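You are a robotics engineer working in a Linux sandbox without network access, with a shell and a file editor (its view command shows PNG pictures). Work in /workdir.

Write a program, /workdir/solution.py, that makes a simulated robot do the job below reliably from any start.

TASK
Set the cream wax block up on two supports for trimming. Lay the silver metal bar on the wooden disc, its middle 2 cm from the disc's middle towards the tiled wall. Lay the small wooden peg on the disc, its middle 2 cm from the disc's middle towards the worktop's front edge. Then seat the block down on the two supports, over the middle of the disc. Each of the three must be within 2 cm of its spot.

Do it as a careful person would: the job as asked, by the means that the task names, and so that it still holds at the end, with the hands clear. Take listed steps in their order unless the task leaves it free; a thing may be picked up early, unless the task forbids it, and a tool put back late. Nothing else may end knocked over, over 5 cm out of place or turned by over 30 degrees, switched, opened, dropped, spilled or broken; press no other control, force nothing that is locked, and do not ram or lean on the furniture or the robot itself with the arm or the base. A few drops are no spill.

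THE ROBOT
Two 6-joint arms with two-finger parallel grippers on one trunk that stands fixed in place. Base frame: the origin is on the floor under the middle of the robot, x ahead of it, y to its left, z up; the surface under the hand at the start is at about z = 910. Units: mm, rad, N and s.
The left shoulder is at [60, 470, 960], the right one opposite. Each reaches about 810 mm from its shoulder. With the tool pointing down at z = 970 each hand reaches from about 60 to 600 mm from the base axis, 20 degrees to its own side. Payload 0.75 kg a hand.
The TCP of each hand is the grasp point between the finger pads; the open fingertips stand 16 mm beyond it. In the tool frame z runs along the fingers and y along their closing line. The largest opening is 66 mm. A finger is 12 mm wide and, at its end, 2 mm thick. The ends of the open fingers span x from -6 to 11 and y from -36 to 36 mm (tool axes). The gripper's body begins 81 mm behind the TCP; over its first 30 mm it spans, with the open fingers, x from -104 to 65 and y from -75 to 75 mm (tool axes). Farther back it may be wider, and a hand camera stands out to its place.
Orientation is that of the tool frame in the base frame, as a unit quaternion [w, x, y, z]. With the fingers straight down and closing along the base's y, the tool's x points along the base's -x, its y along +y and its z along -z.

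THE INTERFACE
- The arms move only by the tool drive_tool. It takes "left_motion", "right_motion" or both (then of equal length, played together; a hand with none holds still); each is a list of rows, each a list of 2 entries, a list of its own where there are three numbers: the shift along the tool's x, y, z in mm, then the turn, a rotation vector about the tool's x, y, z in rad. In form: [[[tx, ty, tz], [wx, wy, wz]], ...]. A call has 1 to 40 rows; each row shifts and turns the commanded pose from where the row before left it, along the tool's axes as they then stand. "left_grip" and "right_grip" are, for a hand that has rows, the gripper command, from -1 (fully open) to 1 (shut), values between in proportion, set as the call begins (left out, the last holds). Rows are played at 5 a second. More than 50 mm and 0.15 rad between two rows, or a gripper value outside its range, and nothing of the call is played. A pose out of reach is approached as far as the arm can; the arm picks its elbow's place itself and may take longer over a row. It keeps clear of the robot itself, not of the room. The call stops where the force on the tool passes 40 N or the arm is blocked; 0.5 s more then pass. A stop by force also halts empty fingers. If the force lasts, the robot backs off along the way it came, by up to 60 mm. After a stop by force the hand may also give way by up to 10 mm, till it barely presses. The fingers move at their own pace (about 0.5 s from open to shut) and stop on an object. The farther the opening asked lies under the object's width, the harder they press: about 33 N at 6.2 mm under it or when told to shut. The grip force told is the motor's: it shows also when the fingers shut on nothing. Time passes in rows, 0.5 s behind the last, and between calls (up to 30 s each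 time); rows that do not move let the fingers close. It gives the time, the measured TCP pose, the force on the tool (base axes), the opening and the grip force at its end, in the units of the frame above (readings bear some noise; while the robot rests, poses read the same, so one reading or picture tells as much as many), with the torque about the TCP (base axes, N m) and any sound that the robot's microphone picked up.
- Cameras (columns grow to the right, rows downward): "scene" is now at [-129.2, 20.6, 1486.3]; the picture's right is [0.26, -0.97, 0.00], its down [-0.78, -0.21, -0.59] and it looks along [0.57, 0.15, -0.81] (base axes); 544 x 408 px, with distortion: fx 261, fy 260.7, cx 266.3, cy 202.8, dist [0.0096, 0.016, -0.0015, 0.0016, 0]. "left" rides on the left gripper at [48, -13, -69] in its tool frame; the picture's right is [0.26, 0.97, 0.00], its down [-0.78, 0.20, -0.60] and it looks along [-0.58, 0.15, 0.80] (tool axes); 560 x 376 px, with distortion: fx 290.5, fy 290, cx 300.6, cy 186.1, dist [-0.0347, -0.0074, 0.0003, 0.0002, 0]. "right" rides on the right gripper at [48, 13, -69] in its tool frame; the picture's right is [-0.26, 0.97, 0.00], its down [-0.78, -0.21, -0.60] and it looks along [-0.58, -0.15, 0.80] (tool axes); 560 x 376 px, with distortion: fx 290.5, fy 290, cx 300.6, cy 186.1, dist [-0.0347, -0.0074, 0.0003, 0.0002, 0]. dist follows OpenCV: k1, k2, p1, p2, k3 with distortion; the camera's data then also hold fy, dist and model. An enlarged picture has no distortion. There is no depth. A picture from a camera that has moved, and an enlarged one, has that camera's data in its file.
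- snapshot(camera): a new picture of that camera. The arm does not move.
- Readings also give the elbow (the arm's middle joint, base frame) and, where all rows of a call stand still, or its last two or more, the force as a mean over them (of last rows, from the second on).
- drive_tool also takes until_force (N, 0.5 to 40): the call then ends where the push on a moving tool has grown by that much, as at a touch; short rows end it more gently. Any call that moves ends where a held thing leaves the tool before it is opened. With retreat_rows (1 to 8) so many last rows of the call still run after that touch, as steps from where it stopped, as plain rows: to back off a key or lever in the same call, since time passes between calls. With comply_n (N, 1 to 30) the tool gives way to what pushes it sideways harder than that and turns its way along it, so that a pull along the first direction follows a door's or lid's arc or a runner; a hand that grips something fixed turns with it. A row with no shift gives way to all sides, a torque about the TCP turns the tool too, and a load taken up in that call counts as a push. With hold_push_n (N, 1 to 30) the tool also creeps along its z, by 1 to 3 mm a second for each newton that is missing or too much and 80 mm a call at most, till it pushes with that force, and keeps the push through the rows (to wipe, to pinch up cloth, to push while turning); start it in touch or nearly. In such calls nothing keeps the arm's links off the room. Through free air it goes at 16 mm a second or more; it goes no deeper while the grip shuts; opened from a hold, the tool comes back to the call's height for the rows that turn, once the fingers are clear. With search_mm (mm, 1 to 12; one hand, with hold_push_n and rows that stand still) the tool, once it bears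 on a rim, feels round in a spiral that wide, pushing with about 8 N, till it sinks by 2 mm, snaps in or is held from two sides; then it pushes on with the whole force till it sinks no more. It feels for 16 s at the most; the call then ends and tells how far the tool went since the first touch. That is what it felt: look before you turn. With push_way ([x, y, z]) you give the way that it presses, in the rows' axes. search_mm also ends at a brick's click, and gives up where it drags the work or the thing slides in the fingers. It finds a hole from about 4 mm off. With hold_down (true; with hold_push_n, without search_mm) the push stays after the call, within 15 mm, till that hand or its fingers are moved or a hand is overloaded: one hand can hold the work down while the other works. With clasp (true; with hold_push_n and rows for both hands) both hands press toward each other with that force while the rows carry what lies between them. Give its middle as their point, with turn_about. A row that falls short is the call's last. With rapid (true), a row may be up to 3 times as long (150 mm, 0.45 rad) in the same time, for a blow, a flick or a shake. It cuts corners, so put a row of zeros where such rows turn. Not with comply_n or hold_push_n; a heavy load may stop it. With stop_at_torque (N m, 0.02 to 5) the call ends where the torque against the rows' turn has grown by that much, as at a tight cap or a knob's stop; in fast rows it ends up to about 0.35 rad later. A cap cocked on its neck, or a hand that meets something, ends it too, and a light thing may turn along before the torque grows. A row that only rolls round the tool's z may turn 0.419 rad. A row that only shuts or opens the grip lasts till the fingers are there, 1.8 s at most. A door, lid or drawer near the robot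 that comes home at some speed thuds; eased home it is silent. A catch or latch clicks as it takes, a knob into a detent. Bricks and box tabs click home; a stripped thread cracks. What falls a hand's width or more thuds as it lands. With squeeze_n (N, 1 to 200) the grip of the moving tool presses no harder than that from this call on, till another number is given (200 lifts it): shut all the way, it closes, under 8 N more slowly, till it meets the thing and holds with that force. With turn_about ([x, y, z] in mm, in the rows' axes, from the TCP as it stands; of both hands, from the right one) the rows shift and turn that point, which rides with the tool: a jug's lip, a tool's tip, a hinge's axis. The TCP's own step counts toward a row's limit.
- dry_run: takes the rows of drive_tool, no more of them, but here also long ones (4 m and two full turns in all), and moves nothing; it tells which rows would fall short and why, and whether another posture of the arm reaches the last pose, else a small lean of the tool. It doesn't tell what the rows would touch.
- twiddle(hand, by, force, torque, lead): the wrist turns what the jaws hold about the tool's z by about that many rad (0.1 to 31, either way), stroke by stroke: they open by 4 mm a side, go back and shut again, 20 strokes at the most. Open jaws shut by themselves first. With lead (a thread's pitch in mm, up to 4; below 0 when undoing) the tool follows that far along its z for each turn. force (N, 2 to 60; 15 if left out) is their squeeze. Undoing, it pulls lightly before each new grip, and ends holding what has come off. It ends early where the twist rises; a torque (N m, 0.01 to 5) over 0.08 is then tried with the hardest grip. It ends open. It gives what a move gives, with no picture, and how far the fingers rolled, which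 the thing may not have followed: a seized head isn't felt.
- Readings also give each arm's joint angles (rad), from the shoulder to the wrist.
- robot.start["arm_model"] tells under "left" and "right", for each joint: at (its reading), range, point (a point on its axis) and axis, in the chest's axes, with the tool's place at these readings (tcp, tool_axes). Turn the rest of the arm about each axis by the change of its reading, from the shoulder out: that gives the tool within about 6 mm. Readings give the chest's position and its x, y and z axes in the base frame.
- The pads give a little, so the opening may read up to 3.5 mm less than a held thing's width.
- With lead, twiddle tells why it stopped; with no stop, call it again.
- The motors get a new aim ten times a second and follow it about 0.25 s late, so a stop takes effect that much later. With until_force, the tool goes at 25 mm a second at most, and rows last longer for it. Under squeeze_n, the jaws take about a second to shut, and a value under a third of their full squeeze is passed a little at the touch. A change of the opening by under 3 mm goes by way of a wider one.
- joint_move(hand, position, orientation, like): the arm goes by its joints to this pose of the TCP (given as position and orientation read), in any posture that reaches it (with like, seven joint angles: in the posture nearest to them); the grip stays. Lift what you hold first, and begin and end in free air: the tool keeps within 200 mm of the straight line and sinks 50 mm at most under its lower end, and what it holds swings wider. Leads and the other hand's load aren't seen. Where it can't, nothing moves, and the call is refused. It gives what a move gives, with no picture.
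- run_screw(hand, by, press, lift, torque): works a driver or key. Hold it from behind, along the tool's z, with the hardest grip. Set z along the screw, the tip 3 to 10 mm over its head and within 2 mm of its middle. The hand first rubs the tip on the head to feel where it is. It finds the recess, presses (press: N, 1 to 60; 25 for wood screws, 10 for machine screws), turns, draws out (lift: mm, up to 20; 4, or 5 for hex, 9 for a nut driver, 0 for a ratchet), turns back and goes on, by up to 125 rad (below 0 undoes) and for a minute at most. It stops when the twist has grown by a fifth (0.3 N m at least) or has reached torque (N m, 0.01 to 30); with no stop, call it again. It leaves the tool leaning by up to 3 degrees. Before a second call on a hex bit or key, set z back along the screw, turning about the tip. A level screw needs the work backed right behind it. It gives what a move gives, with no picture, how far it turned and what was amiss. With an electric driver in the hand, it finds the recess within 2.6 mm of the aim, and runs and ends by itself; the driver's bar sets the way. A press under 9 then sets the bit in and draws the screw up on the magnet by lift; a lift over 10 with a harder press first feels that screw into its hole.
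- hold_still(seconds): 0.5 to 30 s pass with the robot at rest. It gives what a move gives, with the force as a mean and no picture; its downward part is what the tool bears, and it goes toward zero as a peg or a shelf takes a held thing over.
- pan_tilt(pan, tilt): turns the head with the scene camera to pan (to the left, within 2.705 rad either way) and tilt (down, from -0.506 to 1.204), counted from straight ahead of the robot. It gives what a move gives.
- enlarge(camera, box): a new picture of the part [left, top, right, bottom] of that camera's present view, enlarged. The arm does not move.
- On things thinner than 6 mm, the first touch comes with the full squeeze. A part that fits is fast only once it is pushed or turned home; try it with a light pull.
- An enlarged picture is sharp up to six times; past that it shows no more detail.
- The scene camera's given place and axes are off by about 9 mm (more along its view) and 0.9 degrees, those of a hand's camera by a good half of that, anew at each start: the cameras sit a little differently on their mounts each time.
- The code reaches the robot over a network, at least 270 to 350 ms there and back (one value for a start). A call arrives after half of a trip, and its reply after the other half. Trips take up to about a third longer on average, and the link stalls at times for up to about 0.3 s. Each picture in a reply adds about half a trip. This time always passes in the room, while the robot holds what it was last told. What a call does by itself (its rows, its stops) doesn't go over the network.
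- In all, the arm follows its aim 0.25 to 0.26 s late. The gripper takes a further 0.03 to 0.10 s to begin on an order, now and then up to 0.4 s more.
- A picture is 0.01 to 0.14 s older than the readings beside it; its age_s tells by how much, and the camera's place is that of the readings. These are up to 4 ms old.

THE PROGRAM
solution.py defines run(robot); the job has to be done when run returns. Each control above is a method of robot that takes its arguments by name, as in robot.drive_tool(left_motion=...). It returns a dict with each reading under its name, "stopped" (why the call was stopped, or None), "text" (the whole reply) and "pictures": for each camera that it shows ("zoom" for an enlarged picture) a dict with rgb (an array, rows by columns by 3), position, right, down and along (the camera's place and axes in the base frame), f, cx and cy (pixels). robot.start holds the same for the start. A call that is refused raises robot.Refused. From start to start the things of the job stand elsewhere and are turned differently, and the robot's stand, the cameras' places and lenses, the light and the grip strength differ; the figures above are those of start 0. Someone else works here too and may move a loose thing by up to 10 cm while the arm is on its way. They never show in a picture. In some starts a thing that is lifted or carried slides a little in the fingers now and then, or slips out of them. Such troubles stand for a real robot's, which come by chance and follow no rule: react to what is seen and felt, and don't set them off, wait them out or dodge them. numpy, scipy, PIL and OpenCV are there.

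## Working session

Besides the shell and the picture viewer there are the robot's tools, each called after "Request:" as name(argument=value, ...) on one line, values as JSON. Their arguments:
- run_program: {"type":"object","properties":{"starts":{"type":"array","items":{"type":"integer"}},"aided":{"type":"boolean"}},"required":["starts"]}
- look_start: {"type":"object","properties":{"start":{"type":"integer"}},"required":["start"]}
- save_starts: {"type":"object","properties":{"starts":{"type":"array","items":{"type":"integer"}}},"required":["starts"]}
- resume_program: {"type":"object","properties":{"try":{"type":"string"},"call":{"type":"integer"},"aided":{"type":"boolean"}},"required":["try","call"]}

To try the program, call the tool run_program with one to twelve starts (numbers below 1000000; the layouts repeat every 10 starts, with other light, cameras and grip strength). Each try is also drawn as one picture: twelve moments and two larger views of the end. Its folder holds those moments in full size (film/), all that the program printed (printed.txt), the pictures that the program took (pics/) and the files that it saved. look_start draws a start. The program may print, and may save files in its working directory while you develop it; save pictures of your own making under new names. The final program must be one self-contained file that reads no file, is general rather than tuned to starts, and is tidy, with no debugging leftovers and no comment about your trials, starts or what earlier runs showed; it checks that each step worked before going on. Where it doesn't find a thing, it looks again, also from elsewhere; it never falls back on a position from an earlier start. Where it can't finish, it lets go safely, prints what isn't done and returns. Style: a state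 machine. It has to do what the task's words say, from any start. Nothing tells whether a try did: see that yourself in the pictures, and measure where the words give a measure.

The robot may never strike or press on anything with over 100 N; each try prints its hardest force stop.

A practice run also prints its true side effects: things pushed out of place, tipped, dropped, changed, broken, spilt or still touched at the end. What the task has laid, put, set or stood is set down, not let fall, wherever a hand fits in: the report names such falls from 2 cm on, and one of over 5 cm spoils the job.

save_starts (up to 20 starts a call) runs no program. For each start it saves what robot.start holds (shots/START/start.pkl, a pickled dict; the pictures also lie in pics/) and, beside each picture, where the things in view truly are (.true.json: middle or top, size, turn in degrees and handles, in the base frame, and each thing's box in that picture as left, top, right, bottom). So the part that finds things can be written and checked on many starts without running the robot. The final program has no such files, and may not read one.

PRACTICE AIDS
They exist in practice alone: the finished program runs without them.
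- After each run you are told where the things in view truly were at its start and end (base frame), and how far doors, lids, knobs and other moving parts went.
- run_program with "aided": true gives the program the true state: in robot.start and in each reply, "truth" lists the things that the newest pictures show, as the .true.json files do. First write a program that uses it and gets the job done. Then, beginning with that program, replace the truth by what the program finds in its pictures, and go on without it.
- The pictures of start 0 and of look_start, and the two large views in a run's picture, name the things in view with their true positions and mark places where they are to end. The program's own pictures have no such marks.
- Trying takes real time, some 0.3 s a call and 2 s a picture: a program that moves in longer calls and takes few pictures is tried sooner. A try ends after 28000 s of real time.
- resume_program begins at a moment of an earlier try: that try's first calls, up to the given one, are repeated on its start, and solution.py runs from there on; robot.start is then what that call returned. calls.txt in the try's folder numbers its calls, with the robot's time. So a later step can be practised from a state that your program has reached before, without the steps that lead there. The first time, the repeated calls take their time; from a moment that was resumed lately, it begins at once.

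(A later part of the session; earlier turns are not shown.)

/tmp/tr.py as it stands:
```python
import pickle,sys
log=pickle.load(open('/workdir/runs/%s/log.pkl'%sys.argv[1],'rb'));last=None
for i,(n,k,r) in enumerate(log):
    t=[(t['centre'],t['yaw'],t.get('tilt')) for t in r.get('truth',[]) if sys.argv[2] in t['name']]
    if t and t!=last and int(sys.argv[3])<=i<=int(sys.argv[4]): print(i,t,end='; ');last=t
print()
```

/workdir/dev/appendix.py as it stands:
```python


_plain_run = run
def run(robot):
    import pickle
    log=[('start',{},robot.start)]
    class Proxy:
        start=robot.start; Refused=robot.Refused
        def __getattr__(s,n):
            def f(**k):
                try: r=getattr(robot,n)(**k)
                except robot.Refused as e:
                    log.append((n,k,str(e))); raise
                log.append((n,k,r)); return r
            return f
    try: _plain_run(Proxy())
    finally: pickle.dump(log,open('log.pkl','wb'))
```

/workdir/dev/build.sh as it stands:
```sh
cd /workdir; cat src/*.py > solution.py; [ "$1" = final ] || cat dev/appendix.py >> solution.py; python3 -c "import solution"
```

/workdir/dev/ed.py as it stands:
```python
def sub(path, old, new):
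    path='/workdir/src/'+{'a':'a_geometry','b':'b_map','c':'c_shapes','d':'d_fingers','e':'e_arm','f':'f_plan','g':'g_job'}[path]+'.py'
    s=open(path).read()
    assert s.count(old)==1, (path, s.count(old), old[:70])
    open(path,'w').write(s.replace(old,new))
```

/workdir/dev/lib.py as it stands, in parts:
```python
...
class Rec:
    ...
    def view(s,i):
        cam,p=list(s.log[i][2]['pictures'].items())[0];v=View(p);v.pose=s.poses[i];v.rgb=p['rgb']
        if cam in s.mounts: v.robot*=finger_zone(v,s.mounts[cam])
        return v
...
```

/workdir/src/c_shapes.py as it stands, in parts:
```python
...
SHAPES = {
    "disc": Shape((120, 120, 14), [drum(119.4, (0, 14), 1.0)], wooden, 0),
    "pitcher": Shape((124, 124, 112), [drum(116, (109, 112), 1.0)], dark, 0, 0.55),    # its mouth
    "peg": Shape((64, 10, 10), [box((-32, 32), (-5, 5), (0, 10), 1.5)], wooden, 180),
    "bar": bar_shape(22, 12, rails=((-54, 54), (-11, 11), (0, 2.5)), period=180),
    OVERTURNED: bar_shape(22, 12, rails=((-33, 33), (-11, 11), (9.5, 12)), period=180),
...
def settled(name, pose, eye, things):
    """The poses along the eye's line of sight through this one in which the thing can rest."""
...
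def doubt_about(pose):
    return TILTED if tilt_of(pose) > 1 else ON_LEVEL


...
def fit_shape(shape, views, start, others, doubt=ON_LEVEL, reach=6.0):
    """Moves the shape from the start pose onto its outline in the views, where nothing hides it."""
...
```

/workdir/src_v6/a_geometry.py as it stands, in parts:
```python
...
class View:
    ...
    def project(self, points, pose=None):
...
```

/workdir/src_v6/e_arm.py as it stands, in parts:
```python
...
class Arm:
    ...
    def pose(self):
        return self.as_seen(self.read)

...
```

```bash
cd /workdir; PYTHONPATH=dev python3 - <<'E'
from ed import sub
sub('c','''        for pose in settled(form, level, view.eye, others):
            doubt = doubt_about(pose) + [0, 0, height_doubt, 0, 0, 0]
            fits.append(fit_shape(SHAPES[form], [view], pose, others, doubt, reach=4.0))
''','''        for pose in settled(form, level, view.eye, others):
            doubt = doubt_about(pose) + [0, 0, height_doubt, 0, 0, 0]
            fits.append(fit_shape(SHAPES[form], [most_central(views, pose[:3, 3])], pose, others,
                                  doubt, reach=4.0))
''')
sub('c','''    view = min(views, key=lambda view: np.linalg.norm(view.project(near) / view.size - 0.5))
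    shape, side = SHAPES["peg"], 2 * reach + 1
''','''    view, shape, side = most_central(views, near), SHAPES["peg"], 2 * reach + 1
''')
sub('a','''def sample(image, pixels):''','''def most_central(views, point):
    """The view that has the point farthest from its rim."""
    return min(views, key=lambda view: np.abs(view.project(point) / view.size - 0.5).max())


def sample(image, pixels):''')
E
sh dev/build.sh; cd dev; export OMP_NUM_THREADS=1; nproc; (for r in 013_start43 013_start45 013_start48 013_start49 019_start70 019_start73 019_start78 020_start45 021_start70 021_start71 021_start72 021_start74 021_start76 021_start77; do echo $r; done) | xargs -P 6 -n 1 python3 t33.py 2>&1 | cut -c1-260; head -30 t35.py; grep -l "overview" t*.py
```

```text
1
013_start45 32 find 47s [('bar', '[484. -43. 910.] yaw -138 tilt 0', ([503.0, -44.0, 921.0], 42.0, 90))]
013_start43 33 find 19s [('bar', '[471. 102. 924.] yaw 91 tilt 0', ([462.0, 115.0, 930.0], 92.0, 0))]
013_start43 71 find 12s [('peg', '[470.  53. 917.] yaw 67 tilt 14', ([460.0, 65.0, 923.0], 159.0, 15))]
013_start43 112 find 15s [('block', '[408. 204. 917.] yaw 128 tilt 10', ([398.0, 220.0, 931.0], 128.0, 11))]
013_start49 33 find 19s [('bar', '[485.  20. 924.] yaw 80 tilt 0', ([505.0, 27.0, 930.0], 81.0, 0))]
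013_start49 74 find 12s [('peg', '[445.  13. 924.] yaw 84 tilt 0', ([465.0, 19.0, 929.0], 176.0, 0))]
013_start49 114 find 18s [('block', '[467.  70. 936.] yaw 112 tilt 3', ([485.0, 78.0, 950.0], 112.0, 4))]
019_start73 35 find 18s [('bar', '[402.  -4. 910.] yaw 99 tilt 0', ([415.0, 1.0, 916.0], 99.0, 0))]
019_start73 57 find 19s [('bar', '[323.  64. 910.] yaw 148 tilt 0', ([335.0, 68.0, 916.0], 148.0, 0))]
019_start73 78 find 18s [('bar', '[327.  98. 910.] yaw 25 tilt 0', ([339.0, 102.0, 916.0], -155.0, 0))]
019_start70 33 find 19s [('bar', '[443.  87. 910.] yaw 71 tilt 0', ([450.0, 82.0, 916.0], 71.0, 0))]
019_start70 55 find 19s [('bar', '[434. 167. 910.] yaw 115 tilt 0', ([442.0, 163.0, 916.0], 115.0, 180))]
019_start70 61 approach 0s bar [435.1 167.4 909.4] yaw 115 tilt 1 r 0.76 -> [434.9 167.3 909.5] yaw 115 tilt 0 r 0.85 ([442.0, 163.0, 916.0], 115.0, 180)
019_start70 76 find 18s [('bar', '[422. 109. 910.] yaw 32 tilt 0', ([430.0, 104.0, 916.0], -148.0, 0))]
020_start45 16 approach 2s bar [478.7 -46.5 915.3] yaw -139 tilt 13 r 0.55 -> [491.4 -43.1 904.9] yaw -140 tilt 8 r 0.55 ([503.0, -44.0, 921.0], 42.0, 90)
020_start45 25 find 19s [('bar', '[475. -33. 910.] yaw 42 tilt 0', ([494.0, -34.0, 916.0], 42.0, 0))]
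020_start45 73 approach 1s block [298.3  60.6 910.1] yaw -4 tilt 7 r 0.02 -> [298.3  60.6 910.1] yaw -4 tilt 7 r 0.02 ([322.0, 140.0, 924.0], 176.0, 0)
020_start45 77 find 16s [('block', '[302. 141. 910.] yaw 176 tilt 0', ([322.0, 140.0, 924.0], 176.0, 0))]
013_start48 33 find 20s [('bar', '[476.  32. 910.] yaw 157 tilt 0', ([464.0, 25.0, 916.0], 156.0, 0))]
013_start48 60 find 18s [('bar', '[533. 137. 924.] yaw 108 tilt 0', ([522.0, 130.0, 930.0], 107.0, 0))]
013_start48 98 find 12s [('peg', '[484. 137. 924.] yaw 114 tilt 0', ([475.0, 131.0, 929.0], -88.0, 90))]
013_start48 136 find 17s [('block', '[497. 186. 924.] yaw 132 tilt 21', ([483.0, 185.0, 938.0], 131.0, 21))]
013_start48 142 approach 1s block [498.1 183.7 921.5] yaw 134 tilt 28 r 0.17 -> [498.1 183.7 921.5] yaw 134 tilt 28 r 0.17 ([508.0, 231.0, 924.0], 138.0, 0)
013_start48 146 find 27s [('peg', '[505. 123. 924.] yaw 93 tilt 0', ([495.0, 116.0, 929.0], -135.0, 90)), ('block', '[518. 238. 910.] yaw 138 tilt 0', ([508.0, 231.0, 924.0], 138.0, 0))]
019_start78 34 find 18s [('bar', '[386. -39. 910.] yaw 115 tilt 0', ([386.0, -43.0, 916.0], 114.0, 0))]
019_start78 55 find 17s [('bar', '[382.  15. 910.] yaw 123 tilt 0', ([382.0, 10.0, 916.0], 122.0, 0))]
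019_start78 76 find 16s [('bar', '[312.  37. 910.] yaw 95 tilt 0', ([312.0, 33.0, 916.0], 95.0, 180))]
019_start78 87 approach 0s bar [312.3  37.3 909.9] yaw -86 tilt 12 r 0.67 -> [312.6  37.1 909.8] yaw -85 tilt 0 r 0.81 ([312.0, 33.0, 916.0], 95.0, 180)
021_start71 32 find 17s [('bar', '[625. 176. 919.] yaw 99 tilt 10', ([622.0, 176.0, 925.0], 98.0, 171))]
021_start71 38 approach 4s bar [609.  170.4 923.4] yaw 87 tilt 10 r 0.52 -> [609.1 170.7 925.8] yaw 86 tilt 18 r 0.58 ([622.0, 176.0, 925.0], 98.0, 171)
021_start71 42 find 17s [('bar', '[625. 176. 919.] yaw 99 tilt 10', ([622.0, 176.0, 925.0], 98.0, 171))]
021_start71 48 approach 5s bar [608.  172.8 922.1] yaw 92 tilt 4 r 0.50 -> [608.  172.8 922.1] yaw 92 tilt 4 r 0.50 ([622.0, 176.0, 925.0], 98.0, 171)
021_start70 33 find 15s [('bar', '[563. 168. 924.] yaw 100 tilt 0', ([571.0, 163.0, 930.0], 100.0, 0))]
021_start70 74 find 11s [('peg', '[468. 189. 910.] yaw 94 tilt 0', ([475.0, 184.0, 915.0], -176.0, 0))]
021_start70 113 find 18s [('block', '[510. 292. 910.] yaw -1 tilt 0', ([519.0, 288.0, 924.0], 180.0, 0))]
021_start70 132 find 15s [('block', '[542. 254. 921.] yaw 111 tilt 22', ([546.0, 253.0, 935.0], 114.0, 18))]
021_start72 31 find 17s [('bar', '[598. 173. 924.] yaw 100 tilt 0', ([608.0, 167.0, 930.0], 100.0, 0))]
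021_start72 61 approach 1s peg [368.8  47.7 908.9] yaw 98 tilt 0 r 0.00 -> [368.8  47.7 908.9] yaw 98 tilt 0 r 0.00 ([426.0, 22.0, 915.0], 171.0, 0)
021_start72 65 find 10s [('peg', '[415.  29. 910.] yaw 81 tilt 0', ([426.0, 22.0, 915.0], 171.0, 0))]
021_start72 84 find 11s [('peg', '[480. 136. 910.] yaw 131 tilt 0', ([491.0, 130.0, 915.0], -139.0, 0))]
021_start72 124 find 16s [('block', '[503. 211. 918.] yaw 127 tilt 9', ([511.0, 206.0, 932.0], 127.0, 10))]
021_start72 151 approach 1s peg [621.5 184.6 925.8] yaw 100 tilt 1 r 0.62 -> [621.5 184.6 925.8] yaw 100 tilt 1 r 0.62 ([579.0, 172.0, 929.0], -169.0, 0)
021_start72 162 find 7s [('peg', '[568. 177. 924.] yaw 102 tilt 0', ([579.0, 172.0, 929.0], -169.0, 0))]
021_start74 50 find 17s [('bar', '[392. -15. 910.] yaw 89 tilt 0', ([396.0, -20.0, 916.0], 88.0, 0))]
021_start74 70 find 13s [('bar', '[549.  94. 922.] yaw 77 tilt 11', ([554.0, 85.0, 928.0], 79.0, 13))]
021_start74 110 find 5s [('peg', '[507. 122. 910.] yaw 97 tilt 0', ([514.0, 115.0, 915.0], -174.0, 0))]
021_start74 153 find 8s [('block', '[492. 182. 918.] yaw 134 tilt 9', ([498.0, 176.0, 931.0], 132.0, 9))]
021_start77 31 find 14s [('bar', '[ 463. -164.  910.] yaw 158 tilt 0', ([464.0, -168.0, 917.0], 158.0, 180))]
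021_start77 49 find 10s [('bar', '[ 463. -163.  910.] yaw 158 tilt 0', ([464.0, -168.0, 917.0], 158.0, 180))]
021_start77 67 find 7s [('bar', '[ 463. -164.  910.] yaw 159 tilt 0', ([464.0, -168.0, 917.0], 158.0, 180))]
021_start76 31 find 12s [('bar', '[504.  55. 910.] yaw 111 tilt 0', ([512.0, 61.0, 916.0], 111.0, 0))]
021_start76 71 find 7s [('peg', '[540. 118. 924.] yaw 78 tilt 0', ([550.0, 125.0, 929.0], 99.0, 90))]
021_start76 112 find 8s [('block', '[492. 152. 918.] yaw 153 tilt 14', ([498.0, 160.0, 932.0], 154.0, 12))]
021_start76 138 approach 1s peg [599.7 116.3 933.4] yaw 100 tilt 1 r 0.51 -> [599.7 116.3 933.4] yaw 100 tilt 1 r 0.51 ([560.0, 121.0, 929.0], 15.0, 90)
021_start76 142 find 5s [('peg', '[550. 116. 924.] yaw 99 tilt 0', ([560.0, 121.0, 929.0], 15.0, 90))]
021_start76 148 approach 0s peg [600.8 118.8 932.5] yaw 79 tilt 17 r 0.68 -> [600.8 118.8 932.5] yaw 79 tilt 17 r 0.68 ([560.0, 121.0, 929.0], 15.0, 90)
021_start76 155 find 3s [('peg', '[550. 116. 924.] yaw 99 tilt 0', ([560.0, 121.0, 929.0], 15.0, 90))]
021_start76 161 approach 0s peg [598.1 119.1 934.5] yaw 86 tilt 13 r 0.72 -> [598.1 119.1 934.5] yaw 86 tilt 13 r 0.72 ([560.0, 121.0, 929.0], 15.0, 90)
"""Regression: the logged fits of the bar against the current source."""
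from lib import *
R={}
for run,i,n,who,views,start,a,f in cases(sys.argv[1]):
    if n=='bar' and who in('refine','seems_moved'):
        vs=views();f=Fit(*f)
        if any(v.size[0]==560 for v in vs):
            m=Rec(run).mounts if 0 else None
        old=fit_shape(OLD,vs,start,*a) if 'OLD' in dir() else None
        if old is None:
            OLD=SHAPES['bar']._replace(parts=SHAPES['bar'].parts[:2]+[box((-54,54),(-11,11),(0,2.5),.5)]);old=fit_shape(OLD,vs,start,*a)
        g=fit_in_space('bar',vs,start,a[0]) if len(vs)==2 else fit_thing('bar',vs,start,*a)
        key=(who,len(vs),int(vs[-1].size[0]));d=np.abs(ends_of('bar',g.pose)-ends_of('bar',old.pose)).max()
        R.setdefault(key,[]).append((rating_of(old),rating_of(g),d))
        if d>1.5 or rating_of(g)<.7: print(run,i,key,'%.2f %.2f %.1f'%R[key][-1])
np.set_printoptions(precision=2)
for k,v in R.items(): print(k,len(v),'mean',np.mean(v,0),'p5',np.percentile(v,5,axis=0))
t25.py
t30.py
t33.py
```

```bash
cd /workdir; cat dev/exp_drop.py; rm -rf src_v7; cp -r src src_v7; cat src/*.py dev/exp_drop.py dev/appendix.py > solution.py
```

```text
_dropped=set()
_carry=Job.carry
def carry(s):
    if s.name in _dropped or s.aside is not None: return _carry(s)
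    _dropped.add(s.name)
    rng=np.random.default_rng(int(abs(sum(s.robot.start['right_position'])+sum(s.robot.start['left_position']))*10)+len(_dropped))
    a=s.aloft(s.arm.pose);b=s.aloft(s.place.tool)
    d=np.linalg.norm((a-b)[:2,3]);f=1-rng.uniform(15,100)/d
    s.arm.move([a]+s.arm.between(a,b,[f]),speed=130)
    s.arm.grip(min(s.arm.opening+14,66))
    print('test drop',s.name,round(d*(1-f)))
    raise Interrupted('test drop')
Job.carry=carry
```

Request:
run_program(starts=[71,76,77,73,75,78], aided=true)

```text
start 71: the program ran to its end; ended at 368 s after 155 calls; force stops 0; side effects: none; picture: runs/022_start71/film.png
truly, at the start (base frame, mm): wick centring bar middle [443.0, -1.0, 916.0], turned 90.0 degrees; large wooden lid middle [646.0, 212.0, 917.0], turned 90.0 degrees; plain wooden peg middle [461.0, 110.0, 915.0], turned 180.0 degrees; soy wax block middle [483.0, 214.0, 924.0], turned 180.0 degrees
truly, at the end (base frame, mm): wick centring bar middle [664.0, 211.0, 930.0], turned 105.0 degrees; large wooden lid middle [646.0, 212.0, 917.0], turned 90.0 degrees; plain wooden peg middle [630.0, 207.0, 929.0], turned -166.0 degrees; soy wax block middle [643.0, 207.0, 949.0], turned 101.0 degrees; microwave stop button middle [450.0, 694.0, 899.0], slid to -0.0 (shut 0.0, open 2.0); used pitcher middle [671.0, 406.0, 966.0], turned 110.0 degrees
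truly, parts that move: microwave time dial turns from 0 (shut) to 330 (open) degrees: -0 at the start, -0 to -0 on the way, -0 at the end; microwave start button slides from 0 (shut) to 2 (open) mm: -0 at the start, -0 to -0 on the way, -0 at the end; microwave stop button slides from 0 (shut) to 2 (open) mm: -0 at the start, -0 to -0 on the way, -0 at the end; wash-up unit cupboard door turns from 0 (shut) to 94 (open) degrees: 0 at the start, 0 to 0 on the way, 0 at the end
test drop bar 54
Stopped in 'carry': test drop
Looking again: the move went wrong.
test drop peg 36
Stopped in 'carry': test drop
Looking again: the move went wrong.
test drop block 99
Stopped in 'carry': test drop
Looking again: the move went wrong.
Done: the block is seated on the bar and the peg.

start 76: the program ran to its end; ended at 322 s after 159 calls; force stops 0; side effects: none; picture: runs/022_start76/film.png
truly, at the start (base frame, mm): wick centring bar middle [375.0, -88.0, 918.0], turned 90.0 degrees; large wooden lid middle [579.0, 127.0, 917.0], turned 90.0 degrees; plain wooden peg middle [302.0, 135.0, 915.0], turned 180.0 degrees; soy wax block middle [452.0, 187.0, 924.0], turned 180.0 degrees; used pitcher middle [509.0, 401.0, 966.0], turned 110.0 degrees
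truly, at the end (base frame, mm): wick centring bar middle [596.0, 124.0, 930.0], turned 99.0 degrees; large wooden lid middle [575.0, 126.0, 917.0], turned 90.0 degrees; plain wooden peg middle [558.0, 120.0, 929.0], turned -170.0 degrees; soy wax block middle [573.0, 122.0, 949.0], turned 100.0 degrees; used pitcher middle [509.0, 401.0, 966.0], turned 110.0 degrees
truly, parts that move: microwave time dial turns from 0 (shut) to 330 (open) degrees: -0 at the start, -0 to -0 on the way, -0 at the end; microwave start button slides from 0 (shut) to 2 (open) mm: -0 at the start, -0 to -0 on the way, -0 at the end; microwave stop button slides from 0 (shut) to 2 (open) mm: -0 at the start, -0 to -0 on the way, -0 at the end
test drop bar 85
Stopped in 'carry': test drop
Looking again: the move went wrong.
test drop peg 35
Stopped in 'carry': test drop
Looking again: the move went wrong.
test drop block 83
Stopped in 'carry': test drop
Looking again: the move went wrong.
Done: the block is seated on the bar and the peg.

start 77: the program ran to its end; ended at 286 s after 142 calls; force stops 0; side effects: none; picture: runs/022_start77/film.png
truly, at the start (base frame, mm): wick centring bar middle [314.0, -221.0, 916.0], turned 90.0 degrees; large wooden lid middle [572.0, -151.0, 917.0], turned 90.0 degrees; plain wooden peg middle [466.0, -182.0, 915.0], turned 180.0 degrees; soy wax block middle [317.0, -27.0, 924.0], turned -180.0 degrees; microwave time dial middle [441.0, 472.0, 1007.0], turned to -0.0 degrees (shut 0.0, open 330.0); microwave start button middle [450.0, 450.0, 899.0], slid to -0.0 (shut 0.0, open 2.0); microwave stop button middle [450.0, 494.0, 899.0], slid to -0.0 (shut 0.0, open 2.0); microwave door middle [466.0, 716.0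, 1001.0], turned to 0.0 degrees (shut 0.0, open 100.0); used pitcher middle [509.0, 239.0, 966.0], turned 110.0 degrees
truly, at the end (base frame, mm): wick centring bar middle [593.0, -149.0, 930.0], turned 79.0 degrees; large wooden lid middle [572.0, -151.0, 917.0], turned 90.0 degrees; plain wooden peg middle [553.0, -145.0, 929.0], turned 169.0 degrees; soy wax block middle [568.0, -145.0, 949.0], turned -99.0 degrees; microwave time dial middle [441.0, 472.0, 1007.0], turned to -0.0 degrees (shut 0.0, open 330.0); microwave start button middle [450.0, 450.0, 899.0], slid to -0.0 (shut 0.0, open 2.0); microwave stop button middle [450.0, 494.0, 899.0], slid to -0.0 (shut 0.0, open 2.0); microwave door middle [466.0, 716.0, 1001.0], turned to 0.0 degrees (shut 0.0, open 100.0); used pitcher middle [509.0, 239.0, 966.0], turned 110.0 degrees
truly, parts that move: microwave time dial turns from 0 (shut) to 330 (open) degrees: -0 at the start, -0 to -0 on the way, -0 at the end; microwave start button slides from 0 (shut) to 2 (open) mm: -0 at the start, -0 to -0 on the way, -0 at the end; microwave stop button slides from 0 (shut) to 2 (open) mm: -0 at the start, -0 to -0 on the way, -0 at the end; microwave door turns from 0 (shut) to 100 (open) degrees: 0 at the start, 0 to 0 on the way, 0 at the end; wash-up unit cupboard door turns from 0 (shut) to 94 (open) degrees: 0 at the start, 0 to 0 on the way, 0 at the end
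test drop bar 79
Stopped in 'carry': test drop
Looking again: the move went wrong.
test drop peg 78
Stopped in 'carry': test drop
Looking again: the move went wrong.
test drop block 100
Stopped in 'carry': test drop
Looking again: the move went wrong.
Done: the block is seated on the bar and the peg.

start 73: the program ran to its end; ended at 338 s after 175 calls; force stops 0; side effects: none; picture: runs/022_start73/film.png
truly, at the start (base frame, mm): wick centring bar middle [335.0, -64.0, 916.0], turned 90.0 degrees; large wooden lid middle [466.0, 148.0, 917.0], turned 90.0 degrees; plain wooden peg middle [492.0, -21.0, 915.0], turned 180.0 degrees; soy wax block middle [318.0, 317.0, 924.0], turned 180.0 degrees; used pitcher middle [542.0, 406.0, 966.0], turned 110.0 degrees
truly, at the end (base frame, mm): wick centring bar middle [490.0, 146.0, 930.0], turned 90.0 degrees; large wooden lid middle [470.0, 147.0, 917.0], turned 90.0 degrees; plain wooden peg middle [449.0, 148.0, 929.0], turned -179.0 degrees; soy wax block middle [467.0, 145.0, 949.0], turned 90.0 degrees; microwave time dial middle [441.0, 672.0, 1007.0], turned to -0.0 degrees (shut 0.0, open 330.0); used pitcher middle [542.0, 406.0, 966.0], turned 110.0 degrees; microwave stop button middle [450.0, 694.0, 899.0], slid to -0.0 (shut 0.0, open 2.0)
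truly, parts that move: microwave time dial turns from 0 (shut) to 330 (open) degrees: -0 at the start, -0 to -0 on the way, -0 at the end; microwave start button slides from 0 (shut) to 2 (open) mm: -0 at the start, -0 to -0 on the way, -0 at the end; microwave stop button slides from 0 (shut) to 2 (open) mm: -0 at the start, -0 to -0 on the way, -0 at the end; wash-up unit cupboard door turns from 0 (shut) to 94 (open) degrees: 0 at the start, 0 to 0 on the way, 0 at the end
Looking again: the bar is not under the hand.
test drop bar 51
Stopped in 'carry': test drop
Looking again: the move went wrong.
test drop peg 38
Stopped in 'carry': test drop
Looking again: the move went wrong.
test drop block 88
Stopped in 'carry': test drop
Looking again: the move went wrong.
Done: the block is seated on the bar and the peg.

start 75: the program ran to its end; ended at 322 s after 159 calls; force stops 0; side effects: none; picture: runs/022_start75/film.png
truly, at the start (base frame, mm): wick centring bar middle [495.0, -185.0, 918.0], turned 90.0 degrees; large wooden lid middle [438.0, 33.0, 917.0], turned 90.0 degrees; plain wooden peg middle [352.0, -131.0, 915.0], turned 180.0 degrees; soy wax block middle [323.0, 57.0, 924.0], turned 180.0 degrees; used pitcher middle [509.0, 298.0, 966.0], turned 110.0 degrees
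truly, at the end (base frame, mm): wick centring bar middle [457.0, 34.0, 930.0], turned 90.0 degrees; large wooden lid middle [438.0, 33.0, 917.0], turned 90.0 degrees; plain wooden peg middle [418.0, 34.0, 929.0], turned -180.0 degrees; soy wax block middle [434.0, 32.0, 949.0], turned 90.0 degrees; microwave time dial middle [441.0, 672.0, 1007.0], turned to -0.0 degrees (shut 0.0, open 330.0); used pitcher middle [509.0, 298.0, 966.0], turned 110.0 degrees; microwave stop button middle [450.0, 694.0, 899.0], slid to -0.0 (shut 0.0, open 2.0)
truly, parts that move: microwave time dial turns from 0 (shut) to 330 (open) degrees: -0 at the start, -0 to -0 on the way, -0 at the end; microwave stop button slides from 0 (shut) to 2 (open) mm: -0 at the start, -0 to -0 on the way, -0 at the end; tap spout turns from 0 (shut) to 60 (open) degrees: 0 at the start, 0 to 0 on the way, 0 at the end; tap lever turns from 0 (shut) to 40 (open) degrees: -0 at the start, -0 to -0 on the way, -0 at the end; wash-up unit cupboard door turns from 0 (shut) to 94 (open) degrees: 0 at the start, 0 to 0 on the way, 0 at the end; microwave start button slides from 0 (shut) to 2 (open) mm: -0 at the start, -0 to -0 on the way, -0 at the end
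test drop bar 45
Stopped in 'carry': test drop
Looking again: the move went wrong.
test drop peg 55
Stopped in 'carry': test drop
Looking again: the move went wrong.
test drop block 80
Stopped in 'carry': test drop
Looking again: the move went wrong.
Done: the block is seated on the bar and the peg.

start 78: the program ran to its end; ended at 305 s after 160 calls; force stops 0; side effects: none; picture: runs/022_start78/film.png
truly, at the start (base frame, mm): wick centring bar middle [390.0, -58.0, 916.0], turned 90.0 degrees; large wooden lid middle [516.0, 117.0, 917.0], turned 90.0 degrees; plain wooden peg middle [391.0, 207.0, 915.0], turned -180.0 degrees; soy wax block middle [464.0, 283.0, 924.0], turned -180.0 degrees; used pitcher middle [508.0, 469.0, 966.0], turned 110.0 degrees; microwave time dial middle [440.0, 672.0, 1007.0], turned to -0.0 degrees (shut 0.0, open 330.0)
truly, at the end (base frame, mm): wick centring bar middle [535.0, 115.0, 930.0], turned 95.0 degrees; large wooden lid middle [513.0, 117.0, 917.0], turned 91.0 degrees; plain wooden peg middle [492.0, 116.0, 929.0], turned -174.0 degrees; soy wax block middle [509.0, 116.0, 949.0], turned 95.0 degrees; used pitcher middle [508.0, 469.0, 966.0], turned 110.0 degrees; microwave time dial middle [440.0, 672.0, 1007.0], turned to -0.0 degrees (shut 0.0, open 330.0); microwave stop button middle [449.0, 694.0, 899.0], slid to -0.0 (shut 0.0, open 2.0)
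truly, parts that move: microwave time dial turns from 0 (shut) to 330 (open) degrees: -0 at the start, -0 to -0 on the way, -0 at the end; microwave start button slides from 0 (shut) to 2 (open) mm: -0 at the start, -0 to -0 on the way, -0 at the end; microwave stop button slides from 0 (shut) to 2 (open) mm: -0 at the start, -0 to -0 on the way, -0 at the end; wash-up unit cupboard door turns from 0 (shut) to 94 (open) degrees: 0 at the start, 0 to 0 on the way, 0 at the end
test drop bar 91
Stopped in 'carry': test drop
Looking again: the move went wrong.
test drop peg 78
Stopped in 'carry': test drop
Looking again: the move went wrong.
test drop block 57
Stopped in 'carry': test drop
Looking again: the move went wrong.
Done: the block is seated on the bar and the peg.
```

```bash
cd /workdir; export OMP_NUM_THREADS=1; cat dev/replay.py | head -70; python3 /tmp/tr.py 022_start73 bar 12 30
```

```text
"""replay.py RUNDIR [-v] : replays a logged run with its own program and traces it."""
import sys,pickle,numpy as np,os
sys.path.insert(0,'/workdir/dev')
np.set_printoptions(precision=1,suppress=True,linewidth=200)
d=sys.argv[1];V='-v' in sys.argv
src=open(d+'/solution.py').read().split('_plain_run = run')[0]
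exec(compile(src,'sol','exec'))
log=pickle.load(open(d+'/log.pkl','rb'))
class End(BaseException):pass
class Fake:
    start=log[0][2];i=0
    class Refused(Exception):pass
    def __getattr__(s,n):
        def f(**k):
            Fake.i+=1
            if Fake.i>=len(log) or log[Fake.i][0]!=n: print('DIVERGED',n);raise End
            r=log[Fake.i][2]
            if isinstance(r,str): raise s.Refused(r)
            return r
        return f
def ang(T):
    h,r,p=Rotation.from_matrix(T[:3,:3]@FINGERS_DOWN).as_euler('ZXY',True);return '(h%.0f l%.0f r%.0f)'%(h,-p,r)
def f3(v): return '['+' '.join('%.1f'%x for x in v)+']'
_vi=View.__init__
def vi(s,p): _vi(s,p);s.rgb=p['rgb'];s.call=Fake.i
View.__init__=vi
_play=Arm.play
def play(s,aims,opening=None):
    try:_play(s,aims,opening)
    finally:
        r=log[min(Fake.i,len(log)-1)][2]
        if V and isinstance(r,dict):print('   %3d %s n%d'%(Fake.i,s.name[0],len(aims)),f3(s.pose[:3,3]),ang(s.pose),'lag',f3(s.read[:3,3]-s.aim[:3,3]),'w',s.opening,'F',r.get(s.name+'_contact_force'))
Arm.play=play
LOOKS=[];_look=Arm.look
def look(s,w):
    v,m=_look(s,w)
    LOOKS.append((Fake.i,s.name,s.read,s.pose,0 if m is None else len(m[0]),s.opening))
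    print('   %3d look'%Fake.i,s.name[0],None if m is None else len(m[0]),f3(step_between(s.read,s.pose)*[1,1,1,57,57,57]));return v,m
Arm.look=look
FITS=[];ARGS=[]
_fit=fit_shape
def fit_shape(shape,views,start,*a,**k):
    f=_fit(shape,views,start,*a,**k);n=[n for n,s in SHAPES.items() if s is shape];n=n[0] if n else '?'
    who=sys._getframe(1).f_code.co_name.replace('held_pose','fit_held')
    FITS.append((Fake.i,n,shape,views,f,who));ARGS.append((start,a,k))
    if who in('confirm','aim','follow','fit_held','refine','seems_moved') and (V or rating_of(f)<.8 or who not in('confirm','refine')):print('   %3d %s'%(Fake.i,who),n,f3(f.pose[:3,3]),'yaw %.0f tilt %.0f'%(yaw_of(f.pose),tilt_of(f.pose)),'d',f3((inverse(start)@f.pose)[:3,3]),'sup %.2f shown %.2f like %.2f'%f[1:4])
    return f
def wrap(n):
    o=getattr(Job,n)
    def g(s):
        t=[r['time_s'] for _,_,r in log[:Fake.i+1] if isinstance(r,dict) and 'time_s' in r][-1]
        x=''
        if n=='find' and s.overview:
            for a in s.arms:
                k=max(k for k,l in enumerate(LOOKS) if l[1]==a.name);l=LOOKS[k];LOOKS[k]=(l[0],l[1],l[2],nudged(l[2],a.error) if hasattr(a,"error") else a.as_seen(l[2]),l[4],l[5])
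        if n=='approach':x='%s %s pick %s %s place %s %s aside=%s'%(s.name,s.arm.name,f3(s.pick.tool[:3,3]),ang(s.pick.tool),f3(s.place.tool[:3,3]),ang(s.place.tool),s.aside is not None)
        if n=='set_down':x='%s %s'%(f3(s.place.tool[:3,3]),ang(s.place.tool))
        if n=='choose':x=' '.join('%s%s%.0f'%(k,f3(p[:3,3]),yaw_of(p)) for k,p in s.things.items())
        if V or x:print(Fake.i,'t%.0f'%t,n,x)
        return o(s)
    g.__name__=n;setattr(Job,n,g)
for n in 'survey calibrate find look_elsewhere choose approach lay_flat grasp lift carry aim rethink set_down check recover'.split():
    if hasattr(Job,n):wrap(n)
FOLLOW=[];_fo=Job.follow
def follow(s,views,doubt):
    FOLLOW.append((Fake.i,s.name,dict(s.things),[(v.call,v.pose) for v in views]));return _fo(s,views,doubt)
Job.follow=follow
job=Job(Fake())
try: job.run()
except End: pass
12 [([335.0, -64.0, 916.0], 90.0, 0)]; 22 [([373.0, -116.0, 916.0], 91.0, 0)]; 
```

```bash
cd /workdir; sed -n 10,36p runs/022_start73/calls.txt | cut -c1-150; cat dev/mp.py; ls runs/022_start73/pics | head -30
```

```text
10 12.1 s enlarge
11 16.3 s drive_tool
12 17.6 s hold_still
13 18.0 s snapshot
14 22.2 s drive_tool
15 25.9 s drive_tool
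16 27.2 s hold_still
17 27.5 s snapshot
18 31.8 s drive_tool
19 54.9 s drive_tool
20 55.2 s enlarge
21 55.8 s snapshot
22 58.9 s drive_tool
23 59.2 s snapshot
24 61.7 s drive_tool
25 67.0 s drive_tool
26 67.4 s enlarge
27 67.9 s enlarge
28 68.4 s enlarge
29 69.0 s enlarge
30 69.5 s enlarge
31 70.0 s enlarge
32 81.0 s drive_tool
33 81.4 s enlarge
34 82.0 s snapshot
35 85.1 s drive_tool
36 85.5 s snapshot
import sys,cv2,numpy as np,glob
run=sys.argv[1];ims=[]
for n in sys.argv[2:]:
    if '_start' in n: run=n;continue
    f=sorted(glob.glob('/workdir/runs/%s/pics/%s*.png'%(run,'' if n=='last' else '%03d'%int(n))))[-1]
    im=cv2.resize(cv2.imread(f),(440,330));cv2.putText(im,run[4:]+' '+f.split('/')[-1],(5,20),0,.6,(0,0,255),2);ims.append(im)
while len(ims)%3:ims.append(ims[0]*0)
cv2.imwrite('/workdir/pics/m.png',np.vstack([np.hstack(ims[i:i+3]) for i in range(0,len(ims),3)]))
000_left.json
000_left.png
000_right.json
000_right.png
000_scene.json
000_scene.png
005_scene.json
005_scene.png
006_zoom.json
006_zoom.png
007_zoom.json
007_zoom.png
008_zoom.json
008_zoom.png
009_zoom.json
009_zoom.png
010_zoom.json
010_zoom.png
011_zoom.json
011_zoom.png
015_left.json
015_left.png
021_right.json
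021_right.png
025_zoom.json
025_zoom.png
026_left.json
026_left.png
028_left.json
028_left.png
```

Request:
run_program(starts=[80,81,82,84,87,89], aided=true)

```text
start 80: the program ran to its end; ended at 351 s after 161 calls; force stops 0; side effects: none; picture: runs/023_start80/film.png
truly, at the start (base frame, mm): wick centring bar middle [338.0, -49.0, 916.0], turned 90.0 degrees; large wooden lid middle [583.0, 186.0, 917.0], turned 90.0 degrees; plain wooden peg middle [314.0, 182.0, 915.0], turned 180.0 degrees; soy wax block middle [517.0, 289.0, 924.0], turned 180.0 degrees; used pitcher middle [558.0, 506.0, 966.0], turned 110.0 degrees; microwave time dial middle [441.0, 772.0, 1007.0], turned to -0.0 degrees (shut 0.0, open 330.0); microwave start button middle [450.0, 750.0, 899.0], slid to -0.0 (shut 0.0, open 2.0); dish brush middle [798.0, 400.0, 930.0], turned 90.0 degrees
truly, at the end (base frame, mm): wick centring bar middle [603.0, 186.0, 930.0], turned 95.0 degrees; large wooden lid middle [583.0, 186.0, 917.0], turned 90.0 degrees; plain wooden peg middle [564.0, 184.0, 929.0], turned -175.0 degrees; soy wax block middle [579.0, 185.0, 949.0], turned 95.0 degrees; used pitcher middle [558.0, 506.0, 966.0], turned 110.0 degrees
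truly, parts that move: microwave time dial turns from 0 (shut) to 330 (open) degrees: -0 at the start, -0 to -0 on the way, -0 at the end; microwave start button slides from 0 (shut) to 2 (open) mm: -0 at the start, -0 to -0 on the way, -0 at the end; microwave stop button slides from 0 (shut) to 2 (open) mm: -0 at the start, -0 to -0 on the way, -0 at the end; wash-up unit cupboard door turns from 0 (shut) to 94 (open) degrees: 0 at the start, 0 to 0 on the way, 0 at the end
test drop bar 69
Stopped in 'carry': test drop
Looking again: the move went wrong.
test drop peg 48
Stopped in 'carry': test drop
Looking again: the move went wrong.
test drop block 90
Stopped in 'carry': test drop
Looking again: the move went wrong.
Done: the block is seated on the bar and the peg.

start 81: the program ran to its end; ended at 546 s after 212 calls; force stops 0; side effects: none; picture: runs/023_start81/film.png
truly, at the start (base frame, mm): wick centring bar middle [443.0, -1.0, 916.0], turned 90.0 degrees; large wooden lid middle [646.0, 212.0, 917.0], turned 90.0 degrees; plain wooden peg middle [461.0, 110.0, 915.0], turned 180.0 degrees; soy wax block middle [483.0, 214.0, 924.0], turned 180.0 degrees
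truly, at the end (base frame, mm): wick centring bar middle [662.0, 213.0, 930.0], turned 105.0 degrees; large wooden lid middle [645.0, 212.0, 917.0], turned 90.0 degrees; plain wooden peg middle [625.0, 208.0, 929.0], turned -163.0 degrees; soy wax block middle [638.0, 210.0, 949.0], turned 104.0 degrees; microwave time dial middle [441.0, 672.0, 1007.0], turned to -0.0 degrees (shut 0.0, open 330.0); microwave stop button middle [450.0, 694.0, 899.0], slid to -0.0 (shut 0.0, open 2.0); used pitcher middle [671.0, 406.0, 966.0], turned 110.0 degrees
truly, parts that move: microwave time dial turns from 0 (shut) to 330 (open) degrees: -0 at the start, -0 to -0 on the way, -0 at the end; microwave start button slides from 0 (shut) to 2 (open) mm: -0 at the start, -0 to -0 on the way, -0 at the end; microwave stop button slides from 0 (shut) to 2 (open) mm: -0 at the start, -0 to -0 on the way, -0 at the end; wash-up unit cupboard door turns from 0 (shut) to 94 (open) degrees: 0 at the start, 0 to 0 on the way, 0 at the end
test drop bar 85
Stopped in 'carry': test drop
Looking again: the move went wrong.
Looking again: the bar is not where it was.
test drop peg 73
Stopped in 'carry': test drop
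Looking again: the move went wrong.
test drop block 77
Stopped in 'carry': test drop
Looking again: the move went wrong.
Stopped in 'lift': stopped in row 4 (left hand): the held thing left the tool; the commanded pose is now the measured one
Looking again: the move went wrong.
Done: the block is seated on the bar and the peg.

start 82: the program ran to its end; ended at 333 s after 162 calls; force stops 0; side effects: none; picture: runs/023_start82/film.png
truly, at the start (base frame, mm): wick centring bar middle [440.0, 11.0, 918.0], turned 90.0 degrees; large wooden lid middle [599.0, 175.0, 917.0], turned 90.0 degrees; plain wooden peg middle [380.0, 45.0, 915.0], turned 180.0 degrees; soy wax block middle [351.0, 262.0, 924.0], turned 180.0 degrees; used pitcher middle [509.0, 465.0, 966.0], turned 110.0 degrees
truly, at the end (base frame, mm): wick centring bar middle [621.0, 174.0, 930.0], turned 100.0 degrees; large wooden lid middle [599.0, 175.0, 917.0], turned 90.0 degrees; plain wooden peg middle [594.0, 168.0, 929.0], turned 179.0 degrees; soy wax block middle [596.0, 170.0, 949.0], turned 100.0 degrees; used pitcher middle [509.0, 465.0, 966.0], turned 110.0 degrees
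truly, parts that move: wash-up unit cupboard door turns from 0 (shut) to 94 (open) degrees: 0 at the start, 0 to 0 on the way, 0 at the end
test drop bar 77
Stopped in 'carry': test drop
Looking again: the move went wrong.
test drop peg 94
Stopped in 'carry': test drop
Looking again: the move went wrong.
test drop block 45
Stopped in 'carry': test drop
Looking again: the move went wrong.
Done: the block is seated on the bar and the peg.

start 84: the program ran to its end; ended at 373 s after 182 calls; force stops 0; side effects: none; picture: runs/023_start84/film.png
truly, at the start (base frame, mm): wick centring bar middle [489.0, -83.0, 918.0], turned 90.0 degrees; large wooden lid middle [593.0, 144.0, 917.0], turned 90.0 degrees; plain wooden peg middle [284.0, 17.0, 915.0], turned -180.0 degrees; soy wax block middle [354.0, 221.0, 924.0], turned -180.0 degrees; used pitcher middle [509.0, 375.0, 966.0], turned 110.0 degrees
truly, at the end (base frame, mm): wick centring bar middle [612.0, 145.0, 930.0], turned 105.0 degrees; large wooden lid middle [592.0, 144.0, 917.0], turned 90.0 degrees; plain wooden peg middle [579.0, 137.0, 929.0], turned -165.0 degrees; soy wax block middle [588.0, 139.0, 949.0], turned 105.0 degrees; used pitcher middle [509.0, 375.0, 966.0], turned 110.0 degrees; microwave stop button middle [449.0, 794.0, 899.0], slid to -0.0 (shut 0.0, open 2.0)
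truly, parts that move: microwave time dial turns from 0 (shut) to 330 (open) degrees: -0 at the start, -0 to -0 on the way, -0 at the end; microwave start button slides from 0 (shut) to 2 (open) mm: -0 at the start, -0 to -0 on the way, -0 at the end; microwave stop button slides from 0 (shut) to 2 (open) mm: -0 at the start, -0 to -0 on the way, -0 at the end; tap spout turns from 0 (shut) to 60 (open) degrees: 0 at the start, 0 to 0 on the way, 0 at the end; wash-up unit cupboard door turns from 0 (shut) to 94 (open) degrees: 0 at the start, 0 to 0 on the way, 0 at the end
test drop bar 96
Stopped in 'carry': test drop
Looking again: the move went wrong.
test drop peg 87
Stopped in 'carry': test drop
Looking again: the move went wrong.
test drop block 48
Stopped in 'carry': test drop
Looking again: the move went wrong.
Done: the block is seated on the bar and the peg.

start 87: the program ran to its end; ended at 313 s after 149 calls; force stops 0; side effects: none; picture: runs/023_start87/film.png
truly, at the start (base frame, mm): wick centring bar middle [314.0, -221.0, 916.0], turned 90.0 degrees; large wooden lid middle [572.0, -151.0, 917.0], turned 90.0 degrees; plain wooden peg middle [466.0, -182.0, 915.0], turned 180.0 degrees; soy wax block middle [317.0, -27.0, 924.0], turned -180.0 degrees; used pitcher middle [509.0, 239.0, 966.0], turned 110.0 degrees; sponge middle [750.0, -300.0, 926.0]
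truly, at the end (base frame, mm): wick centring bar middle [592.0, -153.0, 930.0], turned 81.0 degrees; large wooden lid middle [570.0, -151.0, 917.0], turned 90.0 degrees; plain wooden peg middle [553.0, -146.0, 929.0], turned 171.0 degrees; soy wax block middle [570.0, -150.0, 949.0], turned -99.0 degrees; microwave time dial middle [441.0, 472.0, 1007.0], turned to -0.0 degrees (shut 0.0, open 330.0); microwave start button middle [450.0, 450.0, 899.0], slid to -0.0 (shut 0.0, open 2.0); microwave stop button middle [450.0, 494.0, 899.0], slid to -0.0 (shut 0.0, open 2.0); microwave door middle [466.0, 716.0, 1001.0], turned to 0.0 degrees (shut 0.0, open 100.0); used pitcher middle [509.0, 239.0, 966.0], turned 110.0 degrees
truly, parts that move: microwave time dial turns from 0 (shut) to 330 (open) degrees: -0 at the start, -0 to -0 on the way, -0 at the end; microwave door turns from 0 (shut) to 100 (open) degrees: 0 at the start, 0 to 0 on the way, 0 at the end; microwave start button slides from 0 (shut) to 2 (open) mm: -0 at the start, -0 to -0 on the way, -0 at the end; microwave stop button slides from 0 (shut) to 2 (open) mm: -0 at the start, -0 to -0 on the way, -0 at the end; wash-up unit cupboard door turns from 0 (shut) to 94 (open) degrees: 0 at the start, 0 to 0 on the way, 0 at the end
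Looking again: the bar is not where it was.
test drop bar 42
Stopped in 'carry': test drop
Looking again: the move went wrong.
test drop peg 85
Stopped in 'carry': test drop
Looking again: the move went wrong.
test drop block 90
Stopped in 'carry': test drop
Looking again: the move went wrong.
Done: the block is seated on the bar and the peg.

start 89: the program ran to its end; ended at 295 s after 150 calls; force stops 0; side effects: none; picture: runs/023_start89/film.png
truly, at the start (base frame, mm): wick centring bar middle [558.0, -105.0, 916.0], turned 90.0 degrees; large wooden lid middle [482.0, 48.0, 917.0], turned 90.0 degrees; plain wooden peg middle [434.0, -135.0, 915.0], turned 180.0 degrees; soy wax block middle [515.0, 203.0, 924.0], turned 180.0 degrees; used pitcher middle [606.0, 356.0, 966.0], turned 110.0 degrees; tap spout middle [750.0, -550.0, 1182.0], turned to 0.0 degrees (shut 0.0, open 60.0)
truly, at the end (base frame, mm): wick centring bar middle [497.0, 41.0, 930.0], turned 98.0 degrees; large wooden lid middle [484.0, 48.0, 917.0], turned 90.0 degrees; plain wooden peg middle [463.0, 46.0, 929.0], turned -174.0 degrees; soy wax block middle [478.0, 40.0, 949.0], turned 98.0 degrees; microwave start button middle [450.0, 600.0, 899.0], slid to -0.0 (shut 0.0, open 2.0); used pitcher middle [606.0, 356.0, 966.0], turned 110.0 degrees
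truly, parts that move: tap spout turns from 0 (shut) to 60 (open) degrees: 0 at the start, 0 to 0 on the way, 0 at the end; microwave time dial turns from 0 (shut) to 330 (open) degrees: -0 at the start, -0 to -0 on the way, -0 at the end; microwave start button slides from 0 (shut) to 2 (open) mm: -0 at the start, -0 to -0 on the way, -0 at the end; microwave stop button slides from 0 (shut) to 2 (open) mm: -0 at the start, -0 to -0 on the way, -0 at the end
test drop bar 100
Stopped in 'carry': test drop
Looking again: the move went wrong.
test drop peg 19
Stopped in 'carry': test drop
Looking again: the move went wrong.
test drop block 60
Stopped in 'carry': test drop
Looking again: the move went wrong.
Done: the block is seated on the bar and the peg.
```

```bash
cd /workdir; export OMP_NUM_THREADS=1; diff -r src src_v7 && echo same; python3 /tmp/tr.py 023_start82 peg 60 162; echo; python3 /tmp/tr.py 023_start82 block 100 162; echo; sed -i 's/def follow(s,views,doubt):/def follow(s,views,*a):/; s/return _fo(s,views,doubt)/return _fo(s,views,*a)/' dev/replay.py; python3 dev/replay.py runs/023_start82 2>&1 | grep -v " look " | tail -22 | cut -c1-230
```

```text
same
60 [([380.0, 45.0, 915.0], 180.0, 0)]; 67 [([378.0, 45.0, 915.0], -180.0, 1)]; 68 [([379.0, 45.0, 924.0], -180.0, 2)]; 69 [([378.0, 45.0, 960.0], -180.0, 1)]; 70 [([499.0, 121.0, 962.0], -174.0, 2)]; 71 [([499.0, 122.0, 915.0], -174.0, 0)]; 86 [([498.0, 122.0, 915.0], -175.0, 1)]; 87 [([498.0, 122.0, 926.0], -175.0, 2)]; 88 [([498.0, 121.0, 958.0], -175.0, 1)]; 89 [([579.0, 173.0, 961.0], -170.0, 3)]; 92 [([580.0, 173.0, 962.0], -170.0, 3)]; 93 [([579.0, 170.0, 939.0], -169.0, 7)]; 94 [([580.0, 172.0, 949.0], -170.0, 8)]; 95 [([579.0, 173.0, 933.0], -170.0, 8)]; 96 [([580.0, 172.0, 933.0], -169.0, 7)]; 97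 [([580.0, 172.0, 929.0], -169.0, 0)]; 113 [([594.0, 169.0, 929.0], 178.0, 0)]; 157 [([594.0, 169.0, 929.0], 178.0, 2)]; 158 [([594.0, 168.0, 929.0], 179.0, 2)]; 159 [([594.0, 168.0, 929.0], 179.0, 3)]; 

100 [([351.0, 262.0, 924.0], 180.0, 0)]; 109 [([351.0, 260.0, 924.0], 180.0, 0)]; 110 [([351.0, 260.0, 936.0], 180.0, 2)]; 111 [([350.0, 260.0, 970.0], 179.0, 0)]; 112 [([549.0, 187.0, 972.0], 114.0, 9)]; 113 [([521.0, 200.0, 932.0], 89.0, 19)]; 128 [([520.0, 200.0, 932.0], 89.0, 18)]; 129 [([520.0, 200.0, 938.0], 89.0, 18)]; 130 [([520.0, 200.0, 977.0], 89.0, 17)]; 131 [([401.0, 80.0, 969.0], 90.0, 1)]; 135 [([400.0, 81.0, 937.0], 90.0, 1)]; 136 [([401.0, 80.0, 925.0], 90.0, 2)]; 137 [([401.0, 80.0, 924.0], 91.0, 0)]; 149 [([400.0, 80.0, 924.0], 91.0, 0)]; 150 [([400.0, 80.0, 934.0], 91.0, 1)]; 151 [([400.0, 80.0, 965.0], 91.0, 1)]; 152 [([595.0, 172.0, 972.0], 100.0, 5)]; 153 [([596.0, 172.0, 972.0], 100.0, 5)]; 156 [([596.0, 172.0, 962.0], 100.0, 5)]; 157 [([595.0, 171.0, 949.0], 100.0, 6)]; 158 [([596.0, 171.0, 949.0], 100.0, 6)]; 159 [([596.0, 170.0, 949.0], 100.0, 5)]; 

    91 fit_held peg [573.0 152.6 955.2] yaw -83 tilt 11 d [1.6 0.4 -2.7] sup 0.56 shown 0.80 like 0.86
    91 fit_held peg [570.3 171.8 953.0] yaw -82 tilt 8 d [0.7 0.6 2.0] sup 0.39 shown 0.71 like 0.96
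    91 seems_moved disc [590.1 167.0 910.0] yaw -0 tilt 0 d [-0.2 -0.1 -0.0] sup 1.00 shown 0.70 like 0.98
    91 seems_moved bar [612.8 167.7 924.0] yaw -83 tilt 0 d [0.0 1.5 -0.0] sup 0.86 shown 0.70 like 0.78
91 t196 set_down [570.2 167.7 947.2] (h-80 l29 r0)
100 t214 choose disc[590.3 166.9 910.0]-0 block[343.2 257.5 910.0]-1 pitcher[511.5 432.8 910.0]-0 bar[611.4 167.3 924.0]-80 peg[569.7 163.2 924.0]99
100 t214 approach block left pick [342.6 257.5 933.4] (h-1 l22 r-0) place [584.4 165.5 961.3] (h-80 l22 r9) aside=False
test drop block 45
Stopped in 'carry': test drop
Looking again: the move went wrong.
121 t245 choose disc[590.4 167.0 910.0]-0 pitcher[511.4 432.8 910.0]-0 bar[611.2 167.4 924.0]-81 peg[569.7 163.2 924.0]99 block[517.5 191.9 919.0]84
121 t245 approach block left pick [509.7 189.7 938.9] (h-94 l5 r21) place [390.0 70.5 931.0] (h-90 l-0 r0) aside=True
   133 fit_held block [391.1 75.0 954.5] yaw -90 tilt 1 d [0.1 -0.1 1.1] sup 0.93 shown 0.86 like 0.98
133 t274 set_down [390.0 70.5 929.6] (h-90 l0 r0)
142 t293 choose disc[590.4 167.0 910.0]-0 pitcher[511.4 432.8 910.0]-0 bar[611.2 167.4 924.0]-81 peg[569.7 163.2 924.0]99 block[390.2 74.6 910.0]-90
142 t293 approach block left pick [390.2 76.5 933.6] (h-90 l28 r0) place [585.4 167.1 960.2] (h-81 l28 r6) aside=False
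   154 fit_held block [588.2 164.7 958.1] yaw -80 tilt 5 d [-0.2 -0.0 1.2] sup 0.97 shown 0.88 like 0.97
   154 seems_moved disc [590.2 167.0 910.0] yaw -0 tilt 0 d [-0.2 -0.0 0.0] sup 1.00 shown 0.61 like 0.97
   154 seems_moved bar [615.4 168.0 924.0] yaw -86 tilt 0 d [0.1 4.2 -0.0] sup 0.98 shown 0.32 like 0.81
154 t316 set_down [585.6 167.3 958.0] (h-81 l28 r6)
162 t332 choose disc[590.5 166.8 910.0]-0 pitcher[511.4 432.8 910.0]-0 bar[611.5 166.3 924.0]-81 peg[569.7 163.2 924.0]99 block[587.5 162.5 935.2]-81
Done: the block is seated on the bar and the peg.
```

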